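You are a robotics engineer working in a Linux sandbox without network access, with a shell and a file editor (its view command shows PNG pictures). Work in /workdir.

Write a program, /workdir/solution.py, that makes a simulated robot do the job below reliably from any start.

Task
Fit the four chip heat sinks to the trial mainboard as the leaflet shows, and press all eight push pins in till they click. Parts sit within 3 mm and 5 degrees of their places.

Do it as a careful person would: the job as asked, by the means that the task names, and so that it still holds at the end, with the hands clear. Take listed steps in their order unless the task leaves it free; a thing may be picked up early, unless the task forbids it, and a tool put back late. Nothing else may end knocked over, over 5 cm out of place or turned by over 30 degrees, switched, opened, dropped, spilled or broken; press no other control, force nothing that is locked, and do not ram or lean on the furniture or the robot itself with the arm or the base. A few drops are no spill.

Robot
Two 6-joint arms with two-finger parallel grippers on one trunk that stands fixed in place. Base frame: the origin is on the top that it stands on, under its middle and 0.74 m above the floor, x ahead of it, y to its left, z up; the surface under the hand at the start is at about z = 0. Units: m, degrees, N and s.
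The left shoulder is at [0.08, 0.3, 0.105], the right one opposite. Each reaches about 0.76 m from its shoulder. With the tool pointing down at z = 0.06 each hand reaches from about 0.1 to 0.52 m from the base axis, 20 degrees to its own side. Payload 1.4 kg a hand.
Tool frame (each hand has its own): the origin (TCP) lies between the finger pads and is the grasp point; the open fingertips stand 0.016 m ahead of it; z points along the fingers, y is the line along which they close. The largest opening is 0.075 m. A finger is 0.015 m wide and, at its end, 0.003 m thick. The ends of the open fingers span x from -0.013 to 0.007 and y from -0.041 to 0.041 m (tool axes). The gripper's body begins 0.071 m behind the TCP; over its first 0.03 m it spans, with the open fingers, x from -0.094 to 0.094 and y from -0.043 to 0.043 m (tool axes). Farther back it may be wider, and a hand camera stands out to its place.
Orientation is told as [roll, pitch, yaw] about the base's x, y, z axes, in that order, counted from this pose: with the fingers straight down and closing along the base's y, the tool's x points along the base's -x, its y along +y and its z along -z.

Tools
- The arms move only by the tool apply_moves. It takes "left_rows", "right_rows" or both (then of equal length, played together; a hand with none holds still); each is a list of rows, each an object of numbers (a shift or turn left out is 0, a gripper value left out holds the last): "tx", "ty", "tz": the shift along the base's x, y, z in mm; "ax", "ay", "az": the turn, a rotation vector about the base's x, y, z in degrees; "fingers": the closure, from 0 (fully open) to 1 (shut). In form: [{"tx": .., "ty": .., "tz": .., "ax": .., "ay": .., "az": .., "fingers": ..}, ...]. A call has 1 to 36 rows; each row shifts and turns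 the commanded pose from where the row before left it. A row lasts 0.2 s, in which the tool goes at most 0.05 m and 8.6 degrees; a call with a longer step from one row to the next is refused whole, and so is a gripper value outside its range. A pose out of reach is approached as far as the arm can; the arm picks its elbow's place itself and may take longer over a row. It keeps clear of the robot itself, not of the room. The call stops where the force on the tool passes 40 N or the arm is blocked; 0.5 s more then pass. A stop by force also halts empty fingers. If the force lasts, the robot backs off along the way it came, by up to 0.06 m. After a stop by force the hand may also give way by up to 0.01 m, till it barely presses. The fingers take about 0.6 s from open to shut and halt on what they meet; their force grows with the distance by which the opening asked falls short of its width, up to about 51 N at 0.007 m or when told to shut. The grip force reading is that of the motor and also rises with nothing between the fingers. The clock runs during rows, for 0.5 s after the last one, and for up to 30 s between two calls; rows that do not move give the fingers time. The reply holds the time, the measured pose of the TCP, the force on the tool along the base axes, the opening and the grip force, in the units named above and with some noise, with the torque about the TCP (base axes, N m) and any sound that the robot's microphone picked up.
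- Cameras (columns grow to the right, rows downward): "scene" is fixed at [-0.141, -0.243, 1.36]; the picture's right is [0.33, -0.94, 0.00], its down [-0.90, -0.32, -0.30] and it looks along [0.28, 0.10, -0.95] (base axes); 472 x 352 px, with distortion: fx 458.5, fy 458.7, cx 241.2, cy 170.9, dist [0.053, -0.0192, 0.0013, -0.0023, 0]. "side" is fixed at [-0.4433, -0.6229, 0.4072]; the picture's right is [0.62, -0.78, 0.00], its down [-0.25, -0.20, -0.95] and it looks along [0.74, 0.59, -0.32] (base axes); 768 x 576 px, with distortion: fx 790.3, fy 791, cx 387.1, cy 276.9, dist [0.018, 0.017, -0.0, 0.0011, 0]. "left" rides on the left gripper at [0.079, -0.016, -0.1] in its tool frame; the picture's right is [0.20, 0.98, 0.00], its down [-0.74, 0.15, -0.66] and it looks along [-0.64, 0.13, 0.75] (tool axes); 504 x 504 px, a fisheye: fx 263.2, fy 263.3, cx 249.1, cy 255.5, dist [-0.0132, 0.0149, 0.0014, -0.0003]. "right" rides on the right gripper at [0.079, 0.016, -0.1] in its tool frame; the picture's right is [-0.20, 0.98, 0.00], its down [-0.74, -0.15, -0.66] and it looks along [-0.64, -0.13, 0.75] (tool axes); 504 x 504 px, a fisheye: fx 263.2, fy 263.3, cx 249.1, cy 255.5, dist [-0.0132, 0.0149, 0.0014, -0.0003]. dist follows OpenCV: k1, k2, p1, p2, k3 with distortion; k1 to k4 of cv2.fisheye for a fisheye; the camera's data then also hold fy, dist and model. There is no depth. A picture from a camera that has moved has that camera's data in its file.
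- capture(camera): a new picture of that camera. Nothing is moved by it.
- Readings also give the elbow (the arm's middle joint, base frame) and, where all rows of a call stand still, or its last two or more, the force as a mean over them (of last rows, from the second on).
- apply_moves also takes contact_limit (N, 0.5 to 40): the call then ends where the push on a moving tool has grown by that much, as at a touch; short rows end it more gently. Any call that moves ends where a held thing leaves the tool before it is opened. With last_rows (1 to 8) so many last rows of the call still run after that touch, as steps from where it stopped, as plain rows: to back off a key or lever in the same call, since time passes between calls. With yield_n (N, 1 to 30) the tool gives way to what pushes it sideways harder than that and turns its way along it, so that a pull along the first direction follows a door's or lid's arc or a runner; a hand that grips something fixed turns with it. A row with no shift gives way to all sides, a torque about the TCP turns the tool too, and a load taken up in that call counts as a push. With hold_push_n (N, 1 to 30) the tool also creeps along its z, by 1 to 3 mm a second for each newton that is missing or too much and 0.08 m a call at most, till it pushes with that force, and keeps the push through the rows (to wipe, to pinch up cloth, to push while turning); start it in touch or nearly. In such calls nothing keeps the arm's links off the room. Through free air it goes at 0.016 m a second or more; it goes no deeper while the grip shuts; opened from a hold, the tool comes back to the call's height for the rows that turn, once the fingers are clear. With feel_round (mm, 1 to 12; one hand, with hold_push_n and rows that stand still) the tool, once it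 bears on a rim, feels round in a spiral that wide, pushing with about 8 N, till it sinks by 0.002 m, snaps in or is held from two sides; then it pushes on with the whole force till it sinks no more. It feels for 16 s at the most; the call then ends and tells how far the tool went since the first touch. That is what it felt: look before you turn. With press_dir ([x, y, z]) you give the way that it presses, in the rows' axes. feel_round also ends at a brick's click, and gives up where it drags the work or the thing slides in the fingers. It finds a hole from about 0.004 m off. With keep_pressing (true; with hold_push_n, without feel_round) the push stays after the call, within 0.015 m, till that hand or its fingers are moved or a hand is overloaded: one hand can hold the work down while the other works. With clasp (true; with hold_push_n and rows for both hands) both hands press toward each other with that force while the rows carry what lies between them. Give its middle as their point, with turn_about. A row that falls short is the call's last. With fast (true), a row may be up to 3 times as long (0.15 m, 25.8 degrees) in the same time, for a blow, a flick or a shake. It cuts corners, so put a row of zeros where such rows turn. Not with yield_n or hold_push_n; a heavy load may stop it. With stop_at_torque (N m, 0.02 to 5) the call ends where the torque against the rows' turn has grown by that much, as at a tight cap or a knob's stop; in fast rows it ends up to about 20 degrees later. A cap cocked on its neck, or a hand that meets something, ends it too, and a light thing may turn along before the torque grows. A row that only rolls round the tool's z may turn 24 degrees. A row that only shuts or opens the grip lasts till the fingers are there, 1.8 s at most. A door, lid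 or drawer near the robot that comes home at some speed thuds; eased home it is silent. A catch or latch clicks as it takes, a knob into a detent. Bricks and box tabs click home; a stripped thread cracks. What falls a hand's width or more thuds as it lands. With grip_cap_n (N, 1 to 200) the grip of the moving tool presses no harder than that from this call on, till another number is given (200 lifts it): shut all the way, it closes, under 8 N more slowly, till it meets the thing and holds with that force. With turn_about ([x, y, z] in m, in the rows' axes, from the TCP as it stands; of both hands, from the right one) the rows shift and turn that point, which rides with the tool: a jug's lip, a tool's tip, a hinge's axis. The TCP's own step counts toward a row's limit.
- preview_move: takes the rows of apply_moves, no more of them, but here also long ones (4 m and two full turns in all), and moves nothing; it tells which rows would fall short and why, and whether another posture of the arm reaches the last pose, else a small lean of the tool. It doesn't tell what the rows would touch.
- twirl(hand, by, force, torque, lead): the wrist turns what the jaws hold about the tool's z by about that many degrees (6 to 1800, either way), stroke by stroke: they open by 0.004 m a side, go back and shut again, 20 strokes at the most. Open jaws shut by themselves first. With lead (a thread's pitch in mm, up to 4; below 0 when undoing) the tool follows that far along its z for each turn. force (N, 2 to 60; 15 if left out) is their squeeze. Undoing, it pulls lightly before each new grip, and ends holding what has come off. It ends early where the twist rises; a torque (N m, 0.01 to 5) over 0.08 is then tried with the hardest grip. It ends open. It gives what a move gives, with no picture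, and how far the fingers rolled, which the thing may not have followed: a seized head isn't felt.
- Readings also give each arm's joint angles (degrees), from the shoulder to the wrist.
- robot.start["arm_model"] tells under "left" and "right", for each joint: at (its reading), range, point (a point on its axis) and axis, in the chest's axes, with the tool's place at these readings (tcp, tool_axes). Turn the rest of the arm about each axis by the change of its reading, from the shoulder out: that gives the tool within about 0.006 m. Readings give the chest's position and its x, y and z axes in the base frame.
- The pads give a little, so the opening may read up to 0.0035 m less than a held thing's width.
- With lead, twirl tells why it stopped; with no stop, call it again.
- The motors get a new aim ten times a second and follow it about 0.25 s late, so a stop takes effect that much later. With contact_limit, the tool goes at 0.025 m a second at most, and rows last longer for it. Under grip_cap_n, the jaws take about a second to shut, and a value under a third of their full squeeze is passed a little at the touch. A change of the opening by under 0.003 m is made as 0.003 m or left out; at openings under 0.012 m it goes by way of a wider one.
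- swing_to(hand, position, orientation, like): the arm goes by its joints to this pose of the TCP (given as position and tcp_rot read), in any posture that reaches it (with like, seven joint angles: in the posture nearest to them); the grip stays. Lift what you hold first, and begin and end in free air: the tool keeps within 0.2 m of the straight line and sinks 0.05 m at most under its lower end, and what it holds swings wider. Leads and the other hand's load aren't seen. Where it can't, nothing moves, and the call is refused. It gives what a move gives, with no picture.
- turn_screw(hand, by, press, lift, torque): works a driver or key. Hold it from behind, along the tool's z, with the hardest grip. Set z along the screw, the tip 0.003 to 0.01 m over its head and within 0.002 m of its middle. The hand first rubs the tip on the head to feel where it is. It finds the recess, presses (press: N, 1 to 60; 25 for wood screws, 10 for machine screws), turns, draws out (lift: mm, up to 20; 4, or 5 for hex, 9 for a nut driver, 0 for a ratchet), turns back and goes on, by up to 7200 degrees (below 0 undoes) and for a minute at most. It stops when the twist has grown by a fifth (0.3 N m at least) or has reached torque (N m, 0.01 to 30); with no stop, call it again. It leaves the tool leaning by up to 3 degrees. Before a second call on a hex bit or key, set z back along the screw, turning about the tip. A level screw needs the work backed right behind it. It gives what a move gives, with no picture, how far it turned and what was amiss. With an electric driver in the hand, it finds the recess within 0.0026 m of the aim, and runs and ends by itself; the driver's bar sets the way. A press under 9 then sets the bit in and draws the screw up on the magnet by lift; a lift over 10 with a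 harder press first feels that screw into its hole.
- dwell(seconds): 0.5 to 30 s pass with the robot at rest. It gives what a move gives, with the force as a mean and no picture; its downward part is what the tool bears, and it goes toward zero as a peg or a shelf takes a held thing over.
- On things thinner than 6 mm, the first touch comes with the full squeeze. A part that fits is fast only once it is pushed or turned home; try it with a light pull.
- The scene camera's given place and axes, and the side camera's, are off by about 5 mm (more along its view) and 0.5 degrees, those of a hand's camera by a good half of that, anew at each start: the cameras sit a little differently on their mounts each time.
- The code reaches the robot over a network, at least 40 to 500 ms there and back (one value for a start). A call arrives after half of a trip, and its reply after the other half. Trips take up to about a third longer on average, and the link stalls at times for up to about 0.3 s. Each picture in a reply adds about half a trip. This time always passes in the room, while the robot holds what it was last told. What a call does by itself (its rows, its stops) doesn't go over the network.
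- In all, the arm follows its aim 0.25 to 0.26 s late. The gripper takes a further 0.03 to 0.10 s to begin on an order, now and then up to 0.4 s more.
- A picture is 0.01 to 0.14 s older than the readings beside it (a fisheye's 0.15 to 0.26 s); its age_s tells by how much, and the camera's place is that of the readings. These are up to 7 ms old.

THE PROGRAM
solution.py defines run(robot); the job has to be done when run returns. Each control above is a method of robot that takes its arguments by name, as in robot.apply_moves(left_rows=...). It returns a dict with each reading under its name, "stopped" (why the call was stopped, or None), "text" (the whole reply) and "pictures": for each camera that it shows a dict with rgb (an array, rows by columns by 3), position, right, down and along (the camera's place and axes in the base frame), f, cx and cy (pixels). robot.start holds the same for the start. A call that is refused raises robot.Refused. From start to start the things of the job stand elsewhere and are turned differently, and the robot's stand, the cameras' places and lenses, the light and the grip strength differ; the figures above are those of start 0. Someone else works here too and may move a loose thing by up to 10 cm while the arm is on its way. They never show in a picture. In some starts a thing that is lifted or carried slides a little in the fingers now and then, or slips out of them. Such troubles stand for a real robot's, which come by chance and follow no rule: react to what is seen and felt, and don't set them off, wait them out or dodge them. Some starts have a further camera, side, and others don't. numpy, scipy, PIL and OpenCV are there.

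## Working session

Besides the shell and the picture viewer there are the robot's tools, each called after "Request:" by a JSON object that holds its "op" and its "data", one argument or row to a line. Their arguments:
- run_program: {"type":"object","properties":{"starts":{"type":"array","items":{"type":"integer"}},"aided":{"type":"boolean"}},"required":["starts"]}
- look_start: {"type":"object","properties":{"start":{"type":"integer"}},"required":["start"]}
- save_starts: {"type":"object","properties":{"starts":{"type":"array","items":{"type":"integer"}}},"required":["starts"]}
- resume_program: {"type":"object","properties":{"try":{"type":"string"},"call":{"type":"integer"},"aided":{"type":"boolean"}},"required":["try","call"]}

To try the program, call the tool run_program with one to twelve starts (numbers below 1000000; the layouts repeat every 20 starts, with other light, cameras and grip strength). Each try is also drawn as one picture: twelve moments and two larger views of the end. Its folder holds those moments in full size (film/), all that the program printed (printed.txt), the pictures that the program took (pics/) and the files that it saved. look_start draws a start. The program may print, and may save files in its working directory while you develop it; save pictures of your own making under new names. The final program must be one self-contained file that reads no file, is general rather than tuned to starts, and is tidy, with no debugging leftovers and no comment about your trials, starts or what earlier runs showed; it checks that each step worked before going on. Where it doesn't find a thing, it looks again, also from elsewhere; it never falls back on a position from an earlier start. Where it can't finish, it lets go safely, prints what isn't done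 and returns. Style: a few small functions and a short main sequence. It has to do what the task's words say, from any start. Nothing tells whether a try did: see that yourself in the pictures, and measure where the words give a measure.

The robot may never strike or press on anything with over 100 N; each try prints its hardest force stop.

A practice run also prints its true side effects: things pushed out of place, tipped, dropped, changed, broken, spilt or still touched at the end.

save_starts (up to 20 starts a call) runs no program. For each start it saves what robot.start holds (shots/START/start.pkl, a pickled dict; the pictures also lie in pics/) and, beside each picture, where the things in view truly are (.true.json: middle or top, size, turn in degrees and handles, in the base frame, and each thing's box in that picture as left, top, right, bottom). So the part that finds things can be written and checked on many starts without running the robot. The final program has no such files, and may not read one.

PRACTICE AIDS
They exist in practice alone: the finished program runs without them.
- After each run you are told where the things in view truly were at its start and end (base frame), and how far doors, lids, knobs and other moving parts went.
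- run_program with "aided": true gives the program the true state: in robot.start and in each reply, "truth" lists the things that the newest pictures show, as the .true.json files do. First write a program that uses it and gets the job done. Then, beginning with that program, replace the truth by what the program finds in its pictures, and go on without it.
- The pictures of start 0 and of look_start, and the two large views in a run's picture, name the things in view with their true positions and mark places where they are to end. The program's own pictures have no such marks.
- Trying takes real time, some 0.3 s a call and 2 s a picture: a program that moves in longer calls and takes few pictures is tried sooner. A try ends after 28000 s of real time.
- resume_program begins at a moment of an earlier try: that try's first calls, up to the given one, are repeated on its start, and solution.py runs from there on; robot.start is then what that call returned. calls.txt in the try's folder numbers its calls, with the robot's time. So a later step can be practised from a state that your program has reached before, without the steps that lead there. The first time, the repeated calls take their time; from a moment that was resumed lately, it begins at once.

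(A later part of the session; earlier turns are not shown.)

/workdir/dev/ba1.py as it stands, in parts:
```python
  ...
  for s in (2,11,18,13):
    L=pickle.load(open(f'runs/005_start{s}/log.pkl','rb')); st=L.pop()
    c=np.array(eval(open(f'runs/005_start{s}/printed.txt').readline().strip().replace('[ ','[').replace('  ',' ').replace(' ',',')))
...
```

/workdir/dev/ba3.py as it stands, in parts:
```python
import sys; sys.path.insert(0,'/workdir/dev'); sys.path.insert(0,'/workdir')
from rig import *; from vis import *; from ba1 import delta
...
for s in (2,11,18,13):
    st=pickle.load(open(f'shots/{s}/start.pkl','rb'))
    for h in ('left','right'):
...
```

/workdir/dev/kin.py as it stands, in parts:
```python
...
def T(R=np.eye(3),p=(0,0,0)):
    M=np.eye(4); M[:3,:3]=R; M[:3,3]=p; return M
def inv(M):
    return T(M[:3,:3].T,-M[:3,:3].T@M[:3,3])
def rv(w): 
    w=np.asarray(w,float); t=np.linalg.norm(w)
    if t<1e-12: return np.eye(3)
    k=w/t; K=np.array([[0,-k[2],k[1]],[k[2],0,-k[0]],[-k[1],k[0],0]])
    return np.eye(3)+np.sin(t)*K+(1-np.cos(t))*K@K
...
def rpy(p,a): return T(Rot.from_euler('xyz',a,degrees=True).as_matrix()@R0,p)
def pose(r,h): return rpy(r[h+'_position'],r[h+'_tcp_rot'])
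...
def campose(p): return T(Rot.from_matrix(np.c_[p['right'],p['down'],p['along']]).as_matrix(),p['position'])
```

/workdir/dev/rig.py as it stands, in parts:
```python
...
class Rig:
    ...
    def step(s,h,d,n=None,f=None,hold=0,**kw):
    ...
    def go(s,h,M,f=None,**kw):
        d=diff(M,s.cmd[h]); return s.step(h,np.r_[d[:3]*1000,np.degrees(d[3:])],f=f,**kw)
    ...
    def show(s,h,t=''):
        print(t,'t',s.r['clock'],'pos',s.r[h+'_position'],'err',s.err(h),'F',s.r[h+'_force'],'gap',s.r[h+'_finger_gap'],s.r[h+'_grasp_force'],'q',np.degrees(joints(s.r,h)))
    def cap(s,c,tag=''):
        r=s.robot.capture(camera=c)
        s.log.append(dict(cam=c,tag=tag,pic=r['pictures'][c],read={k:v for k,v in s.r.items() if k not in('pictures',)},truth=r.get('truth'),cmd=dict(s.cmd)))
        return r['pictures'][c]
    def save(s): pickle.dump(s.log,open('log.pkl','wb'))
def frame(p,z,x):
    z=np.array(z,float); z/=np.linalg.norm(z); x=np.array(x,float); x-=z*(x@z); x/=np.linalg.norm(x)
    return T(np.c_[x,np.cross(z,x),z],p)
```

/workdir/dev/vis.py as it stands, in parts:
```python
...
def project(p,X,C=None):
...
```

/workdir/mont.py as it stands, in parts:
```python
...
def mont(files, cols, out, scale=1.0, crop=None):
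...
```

View /workdir/tmp/a.png

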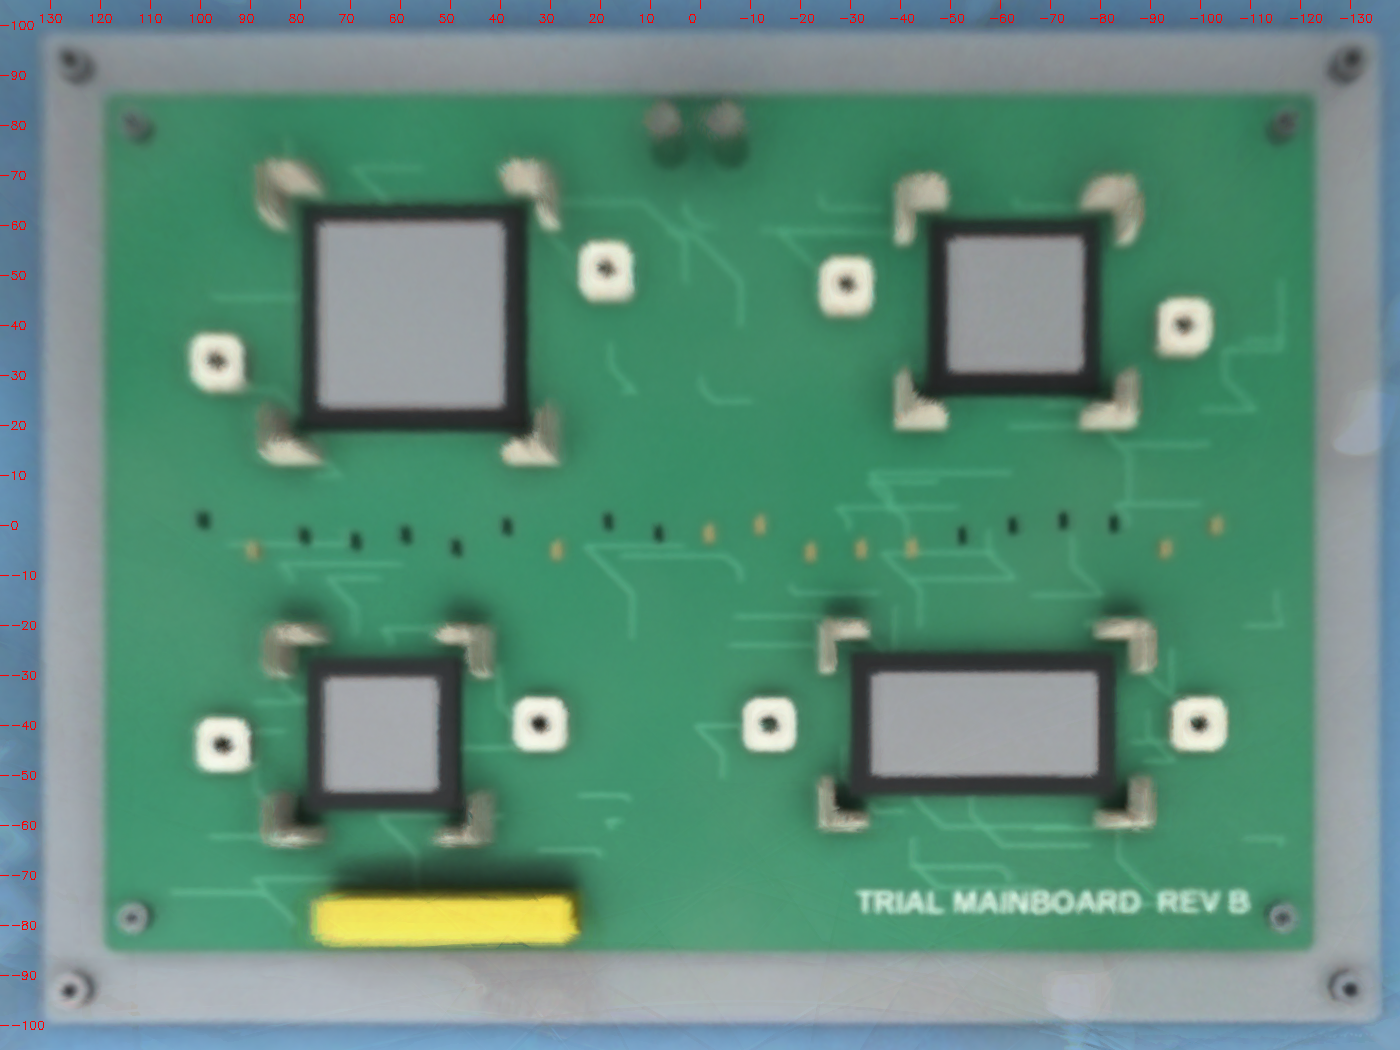

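View /workdir/tmp/b.png

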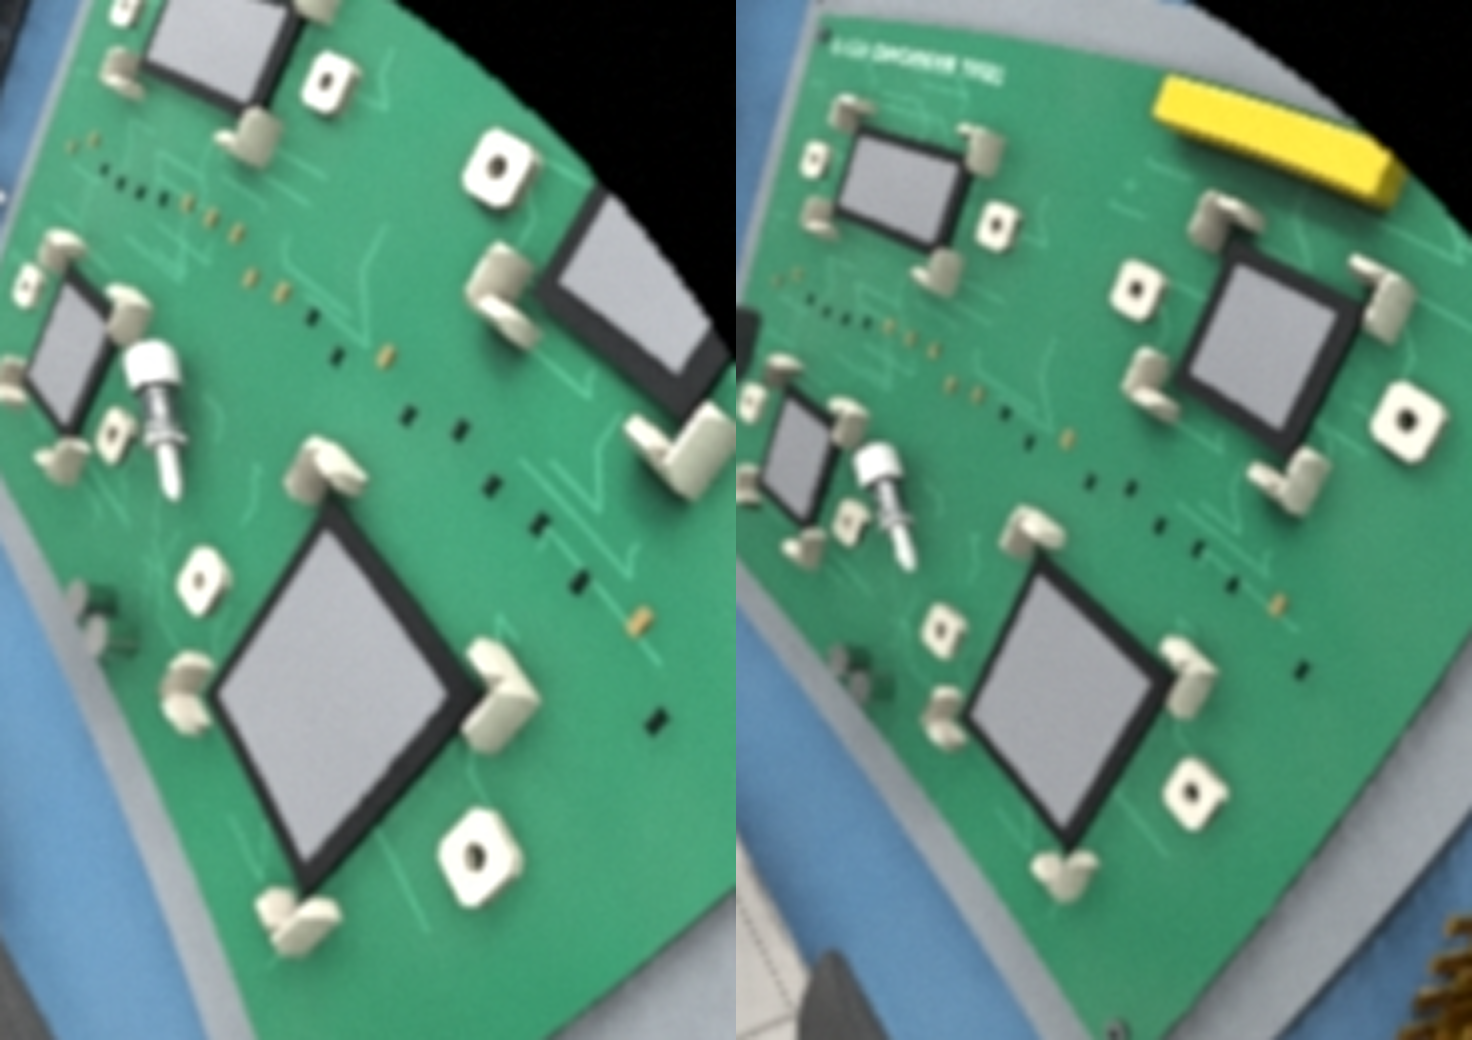

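```bash
cd /workdir; cat >> dev/vis.py <<'E'
def edge_find(img,uv,n,reach):
    """img: float channel, high inside. returns offset along n, strength"""
    s=np.arange(-reach-1,reach+1.01,0.5,dtype=np.float32)
    t=np.stack([-n[:,1],n[:,0]],1)
    prof=0
    for k in (-1,0,1):
        g=((uv+k*t)[:,None]+s[None,:,None]*n[:,None]).astype(np.float32)
        prof=prof+cv2.remap(img,g[...,0],g[...,1],cv2.INTER_CUBIC)/3
    d=(prof[:,:-2]-prof[:,2:]); s=s[1:-1]
    k=np.clip(d.argmax(1),1,len(s)-2); i=np.arange(len(k))
    a,b,c=d[i,k-1],d[i,k],d[i,k+1]
    ok=(b>=a)&(b>=c)
    return s[k]+0.5*np.clip(0.5*(a-c)/np.minimum(a-2*b+c,-1e-6),-1,1), b*ok
def rect(cx,cy,w,h,z,n=12,m=0.9):
    t=np.linspace(-m,m,n); P=[];N=[]
    for a in (-1,1):
        P+= [np.c_[np.full(n,cx+a*w/2),cy+t*h/2],np.c_[cx+t*w/2,np.full(n,cy+a*h/2)]]; N+=[np.tile([a,0],(n,1)),np.tile([0,a],(n,1))]
    P=np.concatenate(P);N=np.concatenate(N)
    return np.c_[P,np.full(len(P),z)],np.c_[N,np.zeros(len(N))]
def normals(p,X,N,C):
    uv=project(p,X,C); t=project(p,X+np.cross([0,0,1],N)*1e-4,C)-uv; o=project(p,X+N*1e-4,C)-uv
    n=np.stack([t[:,1],-t[:,0]],1); n/=np.linalg.norm(n,axis=1)[:,None]; n*=np.sign((n*o).sum(1))[:,None]
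    return uv,n
E
cat > tmp/t.py <<'E'
import sys; sys.path.insert(0,'/workdir/dev'); sys.path.insert(0,'/workdir')
from rig import *; from vis import *
from scipy.optimize import least_squares
V=pickle.load(open('tmp/V.pkl','rb'))
def fit(name,x0,ch,thr,m=0.9,far=False):
    x=np.array(x0,float)
    for reach in (4,2,2):
        O=[]
        for p,C in V:
            img=cv2.GaussianBlur(p['rgb'].astype(np.float32)@np.float32(ch),(0,0),0.6)
            X,N=rect(*(x/1000),m=m); uv,n=normals(p,X,N,C); o,s=edge_find(img,uv,n,reach)
            ok=(s>thr)&(np.hypot(*(uv-252).T)<270)&(uv.min(1)>5)&(uv.max(1)<498)&(uv[:,1]<260)
            if far: ok&=((X-C[:3,3])*N).sum(1)>0
            O.append((p,C,ok,uv+o[:,None]*n,n))
        f=least_squares(lambda x:np.concatenate([((project(p,rect(*(x/1000),m=m)[0],C)-u)*n).sum(1)[ok] for p,C,ok,u,n in O]),x,loss='cauchy',f_scale=0.3); x=f.x
    print(name,x.round(2),len(f.fun),np.median(np.abs(f.fun)).round(2))
fit('board',[0.7,-2,170,240,8],[-1,1.5,-0.5],8)
fit('board far',[0.7,-2,170,240,8],[-1,1.5,-0.5],8,far=True)
fit('carrier',[0.7,-2,194,264,6],[1,0,-0.7],5)
fit('carrier far',[0.7,-2,194,264,6],[1,0,-0.7],5,far=True)
for c,s in zip([[40,56],[42,-62],[-42,62],[-40,-56]],[(38,38),(28,28),(24,24),(22,46)]):
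    fit('lid',[*c,*s,12],[.33,.33,.33],12,0.8)
    fit('sub',[*c,s[0]+6,s[1]+6,11],[0,-1,0],8,0.6,far=True)
fit('pad',[-40,-14,11,11,12],[1,0,0],15,0.4)
fit('pad far',[-40,-14,11,11,12],[1,0,0],15,0.4,far=True)
fit('conn',[-76,50,8,50,17],[1,0,-1],15,0.7,far=True)
E
time python3 tmp/t.py
```

```text
board [  0.11  -2.01 169.96 239.93   9.51] 2154 0.12
board far [  0.11  -2.01 169.96 239.94   9.51] 2146 0.12
carrier [  0.17  -2.01 200.31 270.26   6.02] 1854 0.12
carrier far [  0.17  -2.01 200.31 270.26   6.02] 1854 0.12
lid [40.05 56.01 36.65 36.53 12.06] 3238 0.09
sub [40.   55.97 43.77 43.76 11.61] 1694 0.1
lid [ 42.02 -62.04  26.64  26.5   12.13] 3171 0.1
sub [ 42.09 -62.01  33.71  33.77  11.7 ] 1697 0.1
lid [-41.97  61.99  22.35  22.37  12.11] 2564 0.07
sub [-41.95  62.    30.11  29.98  11.42] 1512 0.1
lid [-39.92 -55.98  20.35  44.38  12.05] 2709 0.08
sub [-39.86 -55.97  28.06  51.98  11.44] 1762 0.1
pad [-39.96 -13.97  10.46  10.4   11.99] 3243 0.09
pad far [-39.93 -13.98  10.39  10.36  12.09] 1791 0.08
conn [-77.43  48.07   9.39  50.34  16.01] 960 0.11
real	0m27.236s
user	0m25.604s
sys	0m0.261s
```

```bash
cd /workdir; cat > solution.py <<'E'
import sys; sys.path.insert(0,'/workdir/dev')
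from rig import *
def run(robot):
    g=Rig(robot)
    for h,s in (('left',1),('right',-1)):
        g.go(h,rpy([0.22,s*0.3,0.12],[0,0,0]))
        g.go(h,rpy([0.16,s*0.42,0.09],[0,10,s*60]))
        for f in (0,0.33,0.66,0.85,1):
            g.step(h,[0,0,0],f=f,hold=1); g.cap(h,'own')
        g.step(h,[0,0,0],f=0); g.go(h,rpy([0.22,s*0.3,0.12],[0,0,0]))
    if robot.start['pictures']['scene']['f']<280:
        R='right';L='left'
        g.go(R,frame([0.25,-0.15,0.12],[0.3,1,-1],[-1,0,0]),f=0.8)
        g.go(R,frame([0.2,0.0,0.07],[0.3,1,-0.35],[-1,0,0]),f=0.8)
        for p,y in (([0.29,0.03,0.11],-30),([0.25,0.08,0.1],-10),([0.31,0.05,0.09],-30),([0.22,0.10,0.07],-80)):
            g.go(L,rpy(p,[0,0,y]),hold=1); g.cap(L,'other'); g.cap(R,'otherown')
    g.save()
E
```

```text
(no output)
```

Request:
{"op": "run_program", "data": {
  "starts": [2,8,13,14],
  "aided": true
}}

```text
start 2: the program ran to its end; ended at 41 s after 42 calls; force stops 0; side effects: none; picture: runs/008_start2/film.png
truly, at the start (base frame, m): chip heat sink middle [0.389, 0.137, 0.013], turned 66.0 degrees; chip heat sink middle [0.271, 0.219, 0.009], turned 3.0 degrees; chip heat sink middle [0.422, 0.31, 0.012], turned 154.0 degrees; chip heat sink middle [0.206, 0.365, 0.008], turned -26.0 degrees; push pin middle [0.491, -0.116, 0.004], turned -42.0 degrees; push pin middle [0.243, -0.311, 0.004], turned 78.0 degrees; push pin middle [0.174, -0.078, 0.004], turned -120.0 degrees; push pin middle [0.497, -0.222, 0.004], turned -24.0 degrees; push pin middle [0.473, -0.308, 0.004], turned -35.0 degrees; push pin middle [0.425, -0.235, 0.004], turned 14.0 degrees; push pin middle [0.296, -0.337, 0.004], turned 58.0 degrees; carton middle [0.48, 0.475, 0.045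], turned 0.0 degrees; carton middle [0.48, -0.555, 0.045], turned 0.0 degrees; trial mainboard leaflet middle [0.627, -0.054, 0.133], turned -88.0 degrees; carton middle [0.48, 0.705, 0.045], turned 0.0 degrees
truly, at the end (base frame, m): chip heat sink middle [0.389, 0.137, 0.013], turned 66.0 degrees; chip heat sink middle [0.271, 0.219, 0.009], turned 3.0 degrees; chip heat sink middle [0.422, 0.31, 0.012], turned 154.0 degrees; chip heat sink middle [0.206, 0.365, 0.008], turned -26.0 degrees; push pin middle [0.221, -0.058, 0.004], turned -165.0 degrees; push pin middle [0.491, -0.116, 0.004], turned -42.0 degrees; push pin middle [0.243, -0.311, 0.004], turned 78.0 degrees; push pin middle [0.174, -0.078, 0.004], turned -120.0 degrees; push pin middle [0.497, -0.222, 0.004], turned -24.0 degrees; push pin middle [0.473, -0.308, 0.004], turned -35.0 degrees; push pin middle [0.425, -0.235, 0.004], turned 14.0 degrees; push pin middle [0.296, -0.337, 0.004], turned 58.0 degrees; trial mainboard leaflet middle [0.627, -0.054, 0.133], turned -88.0 degrees; carton middle [0.48, 0.475, 0.045], turned 0.0 degrees

start 8: the program ran to its end; ended at 30 s after 28 calls; force stops 0; side effects: none; picture: runs/008_start8/film.png
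truly, at the start (base frame, m): chip heat sink middle [0.165, 0.216, 0.013], turned 109.0 degrees; chip heat sink middle [0.481, 0.31, 0.009], turned -52.0 degrees; chip heat sink middle [0.397, 0.141, 0.012], turned -156.0 degrees; chip heat sink middle [0.343, 0.242, 0.008], turned -135.0 degrees; push pin middle [0.372, 0.044, 0.015], turned 147.0 degrees; push pin middle [0.474, -0.251, 0.004], turned 48.0 degrees; push pin middle [0.227, -0.219, 0.004], turned -21.0 degrees; push pin middle [0.174, -0.391, 0.004], turned 23.0 degrees; push pin middle [0.505, -0.072, 0.004], turned -19.0 degrees; push pin middle [0.484, -0.205, 0.004], turned 9.0 degrees; push pin middle [0.452, -0.374, 0.004], turned -47.0 degrees; carton middle [0.48, 0.475, 0.045], turned 0.0 degrees; carton middle [0.48, -0.555, 0.045], turned 0.0 degrees; trial mainboard leaflet middle [0.631, -0.038, 0.133], turned -89.0 degrees; carton middle [0.48, 0.705, 0.045], turned 0.0 degrees
truly, at the end (base frame, m): chip heat sink middle [0.165, 0.216, 0.013], turned 109.0 degrees; chip heat sink middle [0.481, 0.31, 0.009], turned -52.0 degrees; chip heat sink middle [0.397, 0.141, 0.012], turned -156.0 degrees; chip heat sink middle [0.343, 0.242, 0.008], turned -135.0 degrees; push pin middle [0.372, 0.044, 0.015], turned 147.0 degrees; push pin middle [0.474, -0.251, 0.004], turned 48.0 degrees; push pin middle [0.227, -0.219, 0.004], turned -21.0 degrees; push pin middle [0.174, -0.391, 0.004], turned 23.0 degrees; push pin middle [0.505, -0.072, 0.004], turned -19.0 degrees; push pin middle [0.198, -0.099, 0.004], turned -105.0 degrees; push pin middle [0.484, -0.205, 0.004], turned 9.0 degrees; push pin middle [0.452, -0.374, 0.004], turned -47.0 degrees; carton middle [0.48, 0.475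, 0.045], turned 0.0 degrees; carton middle [0.48, -0.555, 0.045], turned 0.0 degrees

start 13: the program ran to its end; ended at 29 s after 28 calls; force stops 0; side effects: none; picture: runs/008_start13/film.png
truly, at the start (base frame, m): chip heat sink middle [0.417, 0.309, 0.013], turned 179.0 degrees; chip heat sink middle [0.45, 0.132, 0.009], turned -140.0 degrees; chip heat sink middle [0.206, 0.178, 0.012], turned -155.0 degrees; chip heat sink middle [0.326, 0.128, 0.008], turned -135.0 degrees; push pin middle [0.119, -0.132, 0.004], turned 17.0 degrees; push pin middle [0.467, -0.402, 0.004], turned 94.0 degrees; push pin middle [0.227, -0.263, 0.004], turned -107.0 degrees; push pin middle [0.247, -0.207, 0.004], turned -75.0 degrees; push pin middle [0.139, -0.052, 0.004], turned -86.0 degrees; push pin middle [0.406, -0.257, 0.004], turned 159.0 degrees; push pin middle [0.257, -0.122, 0.01], turned -125.0 degrees; push pin middle [0.39, -0.182, 0.011], turned -20.0 degrees; carton middle [0.48, 0.475, 0.045], turned 0.0 degrees; carton middle [0.48, -0.555, 0.045], turned 0.0 degrees; trial mainboard leaflet middle [0.611, -0.042, 0.133], turned -90.0 degrees; carton middle [0.48, 0.705, 0.045], turned 0.0 degrees
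truly, at the end (base frame, m): chip heat sink middle [0.417, 0.309, 0.013], turned 179.0 degrees; chip heat sink middle [0.45, 0.132, 0.009], turned -140.0 degrees; chip heat sink middle [0.206, 0.178, 0.012], turned -155.0 degrees; chip heat sink middle [0.326, 0.128, 0.008], turned -135.0 degrees; push pin middle [0.119, -0.132, 0.004], turned 17.0 degrees; push pin middle [0.467, -0.402, 0.004], turned 94.0 degrees; push pin middle [0.227, -0.263, 0.004], turned -107.0 degrees; push pin middle [0.247, -0.207, 0.004], turned -75.0 degrees; push pin middle [0.139, -0.052, 0.004], turned -86.0 degrees; push pin middle [0.406, -0.257, 0.004], turned 159.0 degrees; push pin middle [0.257, -0.122, 0.01], turned -125.0 degrees; push pin middle [0.39, -0.182, 0.011], turned -20.0 degrees; carton middle [0.48, 0.475, 0.045], turned 0.0 degrees; carton middle [0.48, -0.555, 0.045], turned 0.0 degrees

start 14: the program ran to its end; ended at 31 s after 28 calls; force stops 0; side effects: none; picture: runs/008_start14/film.png
truly, at the start (base frame, m): chip heat sink middle [0.384, 0.174, 0.013], turned 74.0 degrees; chip heat sink middle [0.17, 0.077, 0.009], turned -55.0 degrees; chip heat sink middle [0.402, 0.301, 0.012], turned -137.0 degrees; chip heat sink middle [0.23, 0.262, 0.008], turned 12.0 degrees; push pin middle [0.49, -0.299, 0.004], turned -69.0 degrees; push pin middle [0.226, -0.152, 0.004], turned 48.0 degrees; push pin middle [0.388, -0.192, 0.008], turned -78.0 degrees; push pin middle [0.41, -0.25, 0.004], turned 171.0 degrees; push pin middle [0.275, -0.318, 0.004], turned -109.0 degrees; push pin middle [0.428, -0.353, 0.004], turned -19.0 degrees; push pin middle [0.265, -0.224, 0.004], turned 50.0 degrees; push pin middle [0.257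, -0.087, 0.01], turned 173.0 degrees; carton middle [0.48, 0.475, 0.045], turned 0.0 degrees; carton middle [0.48, -0.555, 0.045], turned 0.0 degrees; trial mainboard leaflet middle [0.599, -0.039, 0.133], turned -94.0 degrees; carton middle [0.48, 0.705, 0.045], turned 0.0 degrees
truly, at the end (base frame, m): chip heat sink middle [0.384, 0.174, 0.013], turned 74.0 degrees; chip heat sink middle [0.17, 0.077, 0.009], turned -55.0 degrees; chip heat sink middle [0.402, 0.301, 0.012], turned -137.0 degrees; chip heat sink middle [0.23, 0.262, 0.008], turned 12.0 degrees; push pin middle [0.49, -0.299, 0.004], turned -69.0 degrees; push pin middle [0.226, -0.152, 0.004], turned 48.0 degrees; push pin middle [0.388, -0.192, 0.008], turned -78.0 degrees; push pin middle [0.41, -0.25, 0.004], turned 171.0 degrees; push pin middle [0.275, -0.318, 0.004], turned -109.0 degrees; push pin middle [0.428, -0.353, 0.004], turned -19.0 degrees; push pin middle [0.265, -0.224, 0.004], turned 50.0 degrees; push pin middle [0.257, -0.087, 0.01], turned 173.0 degrees; carton middle [0.48, 0.475, 0.045], turned 0.0 degrees; carton middle [0.48, -0.555, 0.045], turned 0.0 degrees
```

```bash
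cd /workdir; cat > tmp/t.py <<'E'
import sys; sys.path.insert(0,'/workdir/dev'); sys.path.insert(0,'/workdir')
from rig import *; from vis import *; from mont import mont
L=pickle.load(open(f'runs/008_start2/log.pkl','rb'))
mont([cv2.resize(bgr(L[k]['pic']['rgb'][170:370,130:370]),None,fx=2.5,fy=2.5,interpolation=cv2.INTER_CUBIC) for k in (0,2,4,5,7,9)],3,'tmp/a.png')
mont([cv2.resize(bgr(e['pic']['rgb'][:330]),None,fx=1.6,fy=1.6,interpolation=cv2.INTER_CUBIC) for e in L[10::2]],2,'tmp/b.png')
E
python3 tmp/t.py
```

```text
(no output)
```

View /workdir/tmp/a.png

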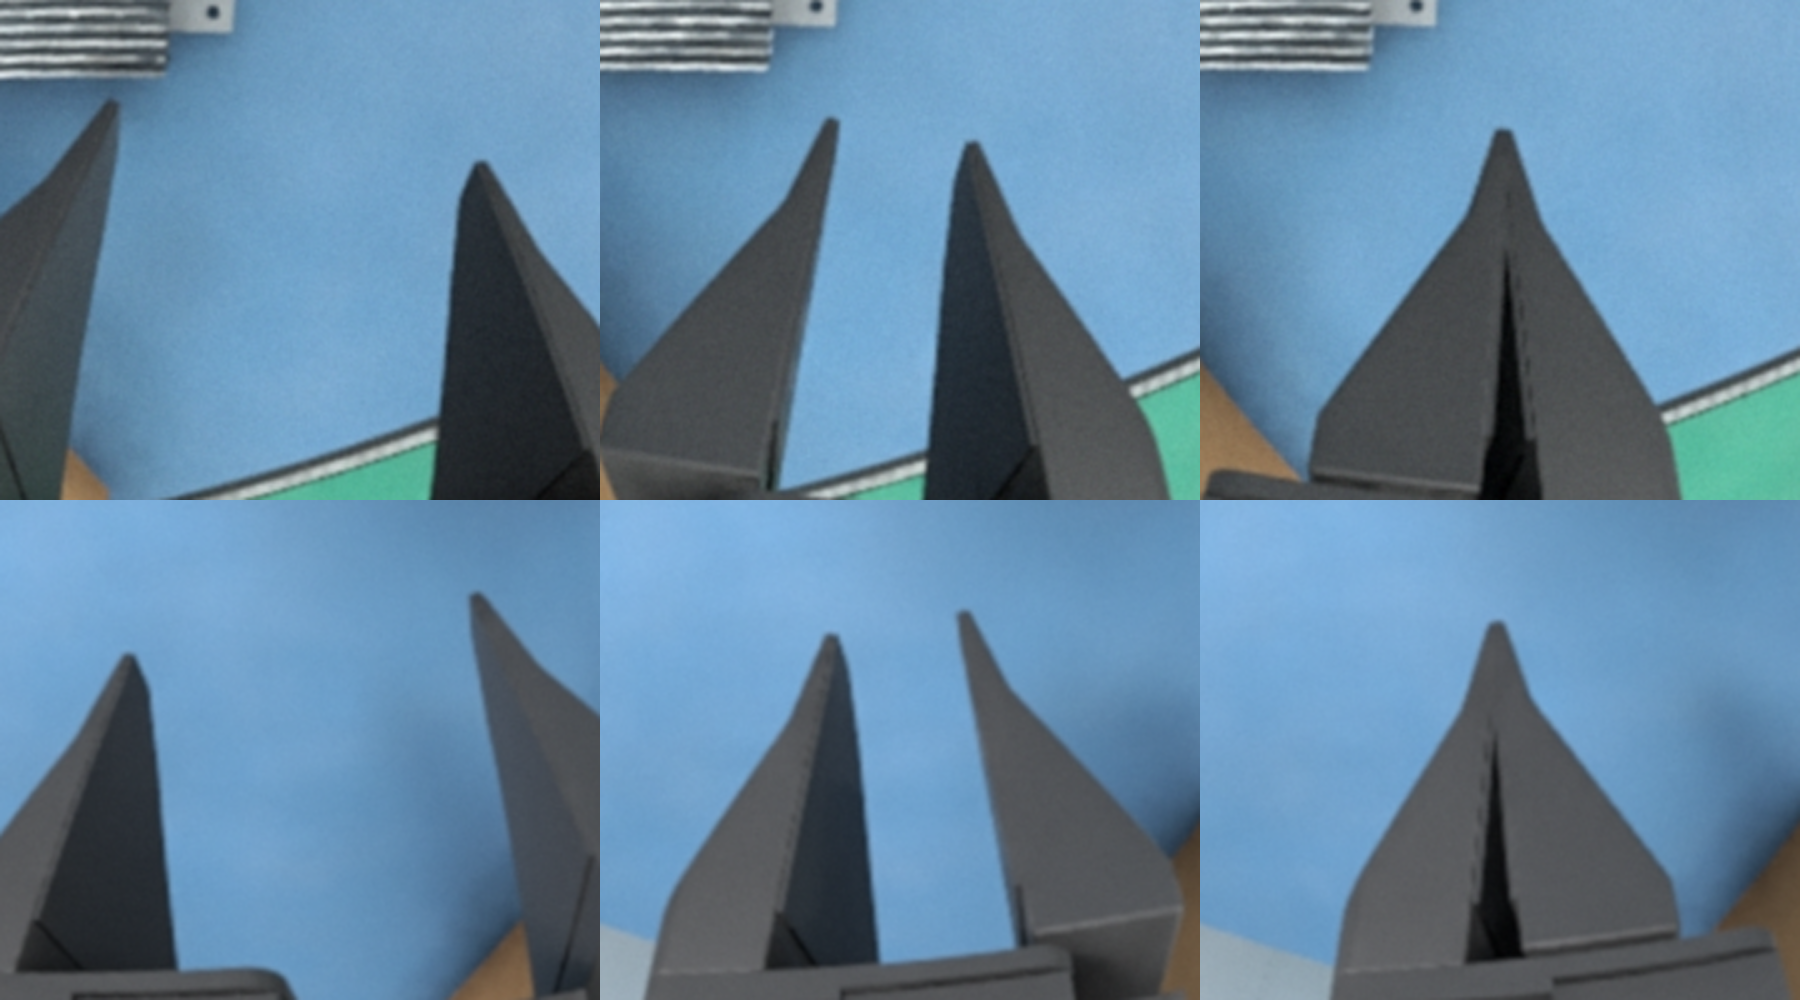

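View /workdir/tmp/b.png

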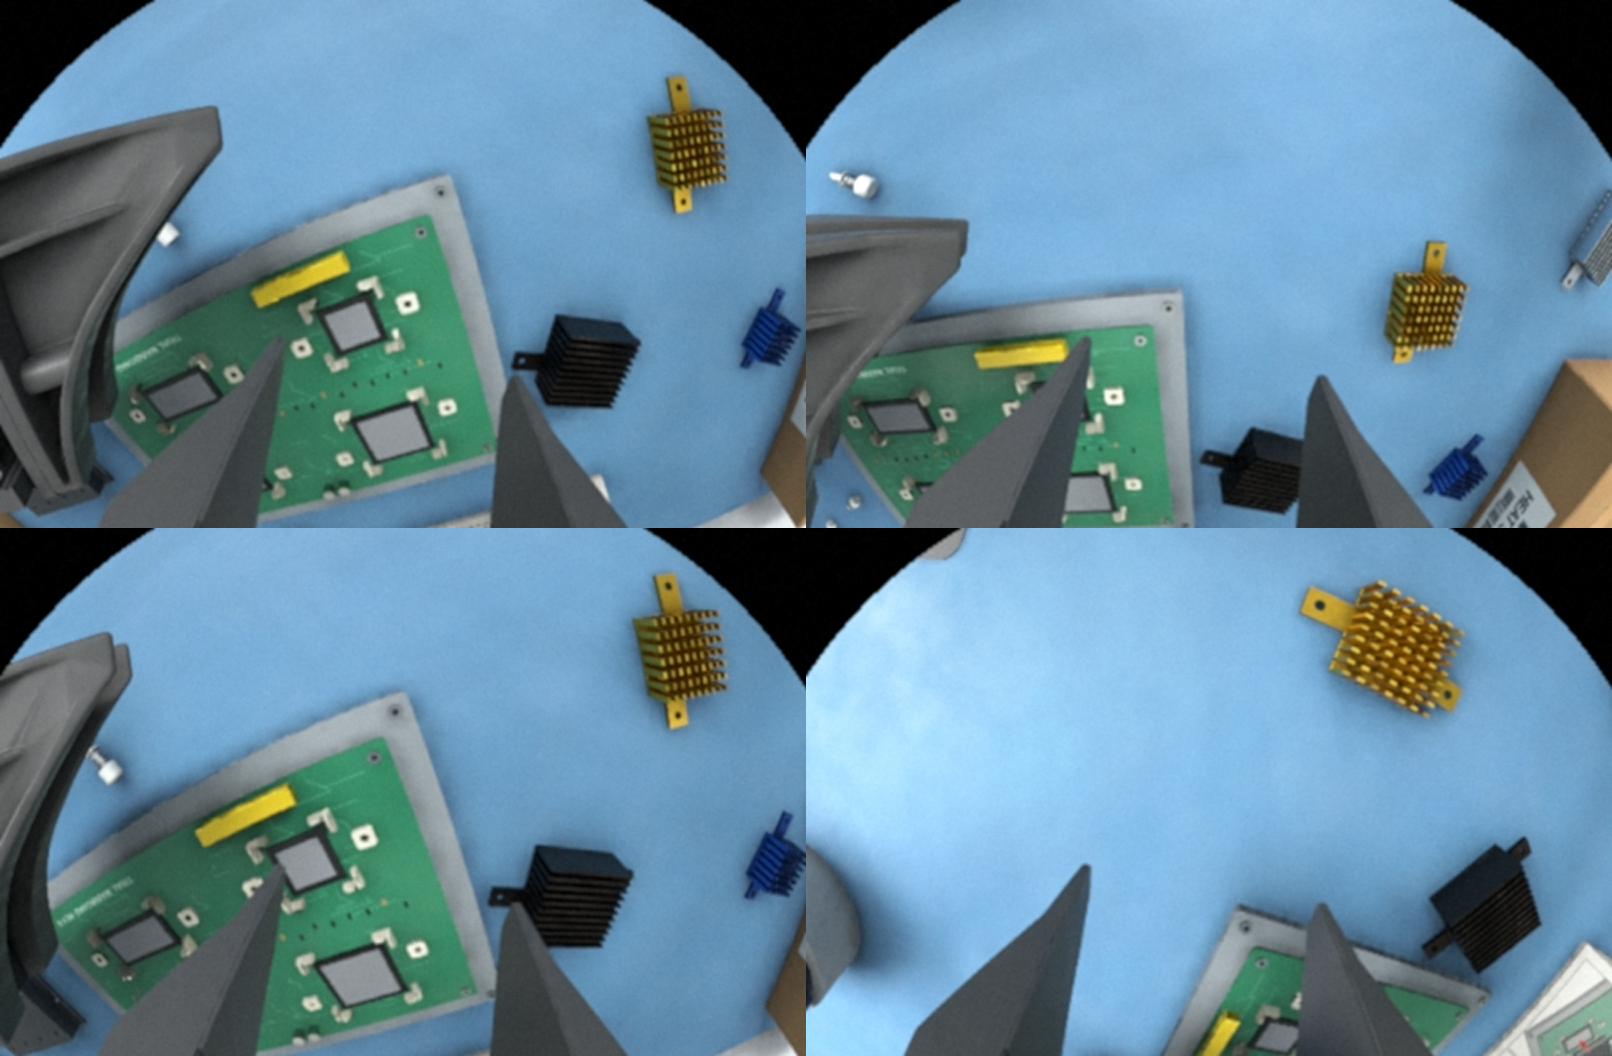

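```bash
cd /workdir; cat > dev/fing.py <<'E'
import sys; sys.path.insert(0,'/workdir/dev'); sys.path.insert(0,'/workdir')
from rig import *; from vis import *; from ba1 import delta
from scipy.optimize import least_squares
S=[];TC={'left':[],'right':[]}
for s in (2,11,18,13):
    for e in pickle.load(open(f'runs/005_start{s}/log.pkl','rb'))[:-1]: TC[e['cam']].append(inv(pose(e['read'],e['cam']))@campose(e['pic']))
for h in TC:
    a=np.array(TC[h]); TC[h]=T(Rot.from_matrix(a[:,:3,:3]).mean().as_matrix(),a[:,:3,3].mean(0)); print(h,TC[h][:3,3],TC[h][:3,:3].T)
for s in (2,8,13,14):
    L=pickle.load(open(f'runs/008_start{s}/log.pkl','rb'))
    for h in TC: S.append((s,h,[(e['pic'],e['read'][h+'_finger_gap']) for e in L if e['cam']==h and e['tag']=='own']))
for s in range(20):
    if s in (2,8,13,14): continue
    st=pickle.load(open(f'shots/{s}/start.pkl','rb'))
    for h in TC: S.append((s,h,[(st['pictures'][h],0.075)]))
def model(g,gap):
    # g: x_tip,z_tip,t_tip, x_k,z_k,t_k, x_b,t_b
    V=np.array([[g[0],0,g[1]],[g[0],g[2],g[1]],[g[3],g[5],g[4]],[g[6],g[7],-50]])/1000
    P=[];D=[];N=[]
    for sg in (-1,1):
        W=(V+[0,gap/2,0])*[1,sg,1]
        for i,(t,o) in enumerate((([0.4,0.5,0.6],[0,0,1]),(np.linspace(0.1,0.9,12),[0,sg,0]),(np.linspace(0.1,0.9,12),[0,sg,0]))):
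            for u in t: P.append(W[i]+u*(W[i+1]-W[i])); D.append(W[i+1]-W[i]); N.append(o)
    return np.array(P),np.array(D),np.array(N,float)
def nrm(p,P,D,N,C):
    uv=project(p,P,C); t=project(p,P+D*1e-3,C)-uv; o=project(p,P+N*1e-4,C)-uv
    n=np.stack([t[:,1],-t[:,0]],1); n/=np.linalg.norm(n,axis=1)[:,None]; return uv,n*np.sign((n*o).sum(1))[:,None]
g=np.array([6,16,1.8,6,-10,6.5,6,24.]); X=np.zeros((len(S),6))
def cam(h,x): return T(p=x[:3]/1000)@TC[h]@T(rv(np.radians(x[3:])))
for reach in (14,10,6,4,2,2):
    O=[]
    for i,(s,h,pics) in enumerate(S):
        o=[]
        for p,gap in pics:
            img=-cv2.GaussianBlur(p['rgb'].astype(np.float32).mean(2),(0,0),0.6)
            uv,n=nrm(p,*model(g,gap),cam(h,X[i])); d,w=edge_find(img,uv,n,reach)
            o.append((p,gap,uv+d[:,None]*n,n,w>5))
        O.append(o)
    def res(i,g,x):
        r=np.concatenate([((project(p,model(g,gap)[0],cam(S[i][1],x))-u)*n).sum(1)[ok] for p,gap,u,n,ok in O[i]])
        return np.r_[r/0.3,x[:3]/3,x[3:]/0.3]
    for it in range(3):
        H=np.diag([1e-2]*8);b=np.zeros(8);keep=[]
        for i in range(len(S)):
            r=res(i,g,X[i]); w=1/np.sqrt(1+(r/(reach/1.5))**2); w[-6:]=1
            Jx=np.array([(res(i,g,X[i]+e*1e-3)-r)/1e-3 for e in np.eye(6)]).T*w[:,None]; Jg=np.array([(res(i,g+e*1e-3,X[i])-r)/1e-3 for e in np.eye(8)]).T*w[:,None]; r=r*w
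            Pi=np.linalg.pinv(Jx); N=np.eye(len(r))-Jx@Pi; H+=Jg.T@N@Jg; b+=Jg.T@N@r; keep.append((Pi,r,Jg))
        d=-np.linalg.solve(H,b)*(reach<12); g=g+d
        for i,(Pi,r,Jg) in enumerate(keep): X[i]-=Pi@(r+Jg@d)
    print(reach,g.round(2),np.median(np.abs(np.concatenate([k[1] for k in keep])))*0.3)
print(X.std(0),X[::2].mean(0),X[1::2].mean(0))
for i,(s,h,_) in enumerate(S):
    if s in (2,11,13,18): print(s,h,X[i].round(2),'in cam',(TC[h][:3,:3].T@X[i,:3]).round(1))
E
time python3 dev/fing.py
```

```text
left [ 0.0784 -0.0162 -0.1004] [[ 0.2027  0.9792  0.0005]
 [-0.7383  0.1532 -0.6568]
 [-0.6432  0.1328  0.7541]]
right [ 0.0788  0.0162 -0.1   ] [[-0.2028  0.9792  0.0001]
 [-0.7385 -0.1529 -0.6567]
 [-0.643  -0.1333  0.7542]]
14 [  6.   16.    1.8   6.  -10.    6.5   6.   24. ] 0.3587328746612288
10 [  6.95  12.98   2.31   7.42 -14.07   6.82   7.37  21.71] 0.23452783940144056
6 [  6.74  13.65   2.4    6.97 -13.29   7.02   7.18  22.17] 0.17311273579849631
4 [  6.28  14.45   2.61   6.45 -12.62   7.29   6.57  22.8 ] 0.12386900552850585
2 [  5.85  15.15   2.79   6.02 -12.09   7.52   6.11  23.28] 0.08011908775378244
2 [  5.83  15.16   2.8    5.97 -12.02   7.55   6.04  23.35] 0.07646606041931393
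[2.3514 1.7395 2.662  0.172  0.1867 0.1959] [-0.0753  0.6938  0.6317  0.0309  0.106   0.0781] [ 0.0753 -0.0961 -0.622  -0.0321  0.1479  0.0208]
2 left [-0.9   0.66  4.29  0.27 -0.17  0.51] in cam [ 0.5 -2.   3.9]
2 right [ 2.33 -0.3  -3.66  0.05  0.1   0.04] in cam [-0.8  0.7 -4.2]
13 left [ 1.34  2.2  -0.92  0.19  0.22 -0.02] in cam [ 2.4 -0.  -1.3]
13 right [-1.44  4.81 -0.96 -0.12  0.44  0.14] in cam [ 5.   1.  -0.4]
11 left [ 1.07 -1.83 -3.67  0.31  0.01  0.22] in cam [-1.6  1.3 -3.7]
11 right [ 2.1   0.02 -0.59 -0.05  0.09  0.06] in cam [-0.4 -1.2 -1.8]
18 left [-0.85  1.98 -1.02 -0.09  0.13  0.08] in cam [1.8 1.6 0. ]
18 right [ 1.44  1.7  -0.3   0.21 -0.06 -0.05] in cam [ 1.4 -1.1 -1.4]
real	0m16.096s
user	0m13.412s
sys	0m0.291s
```

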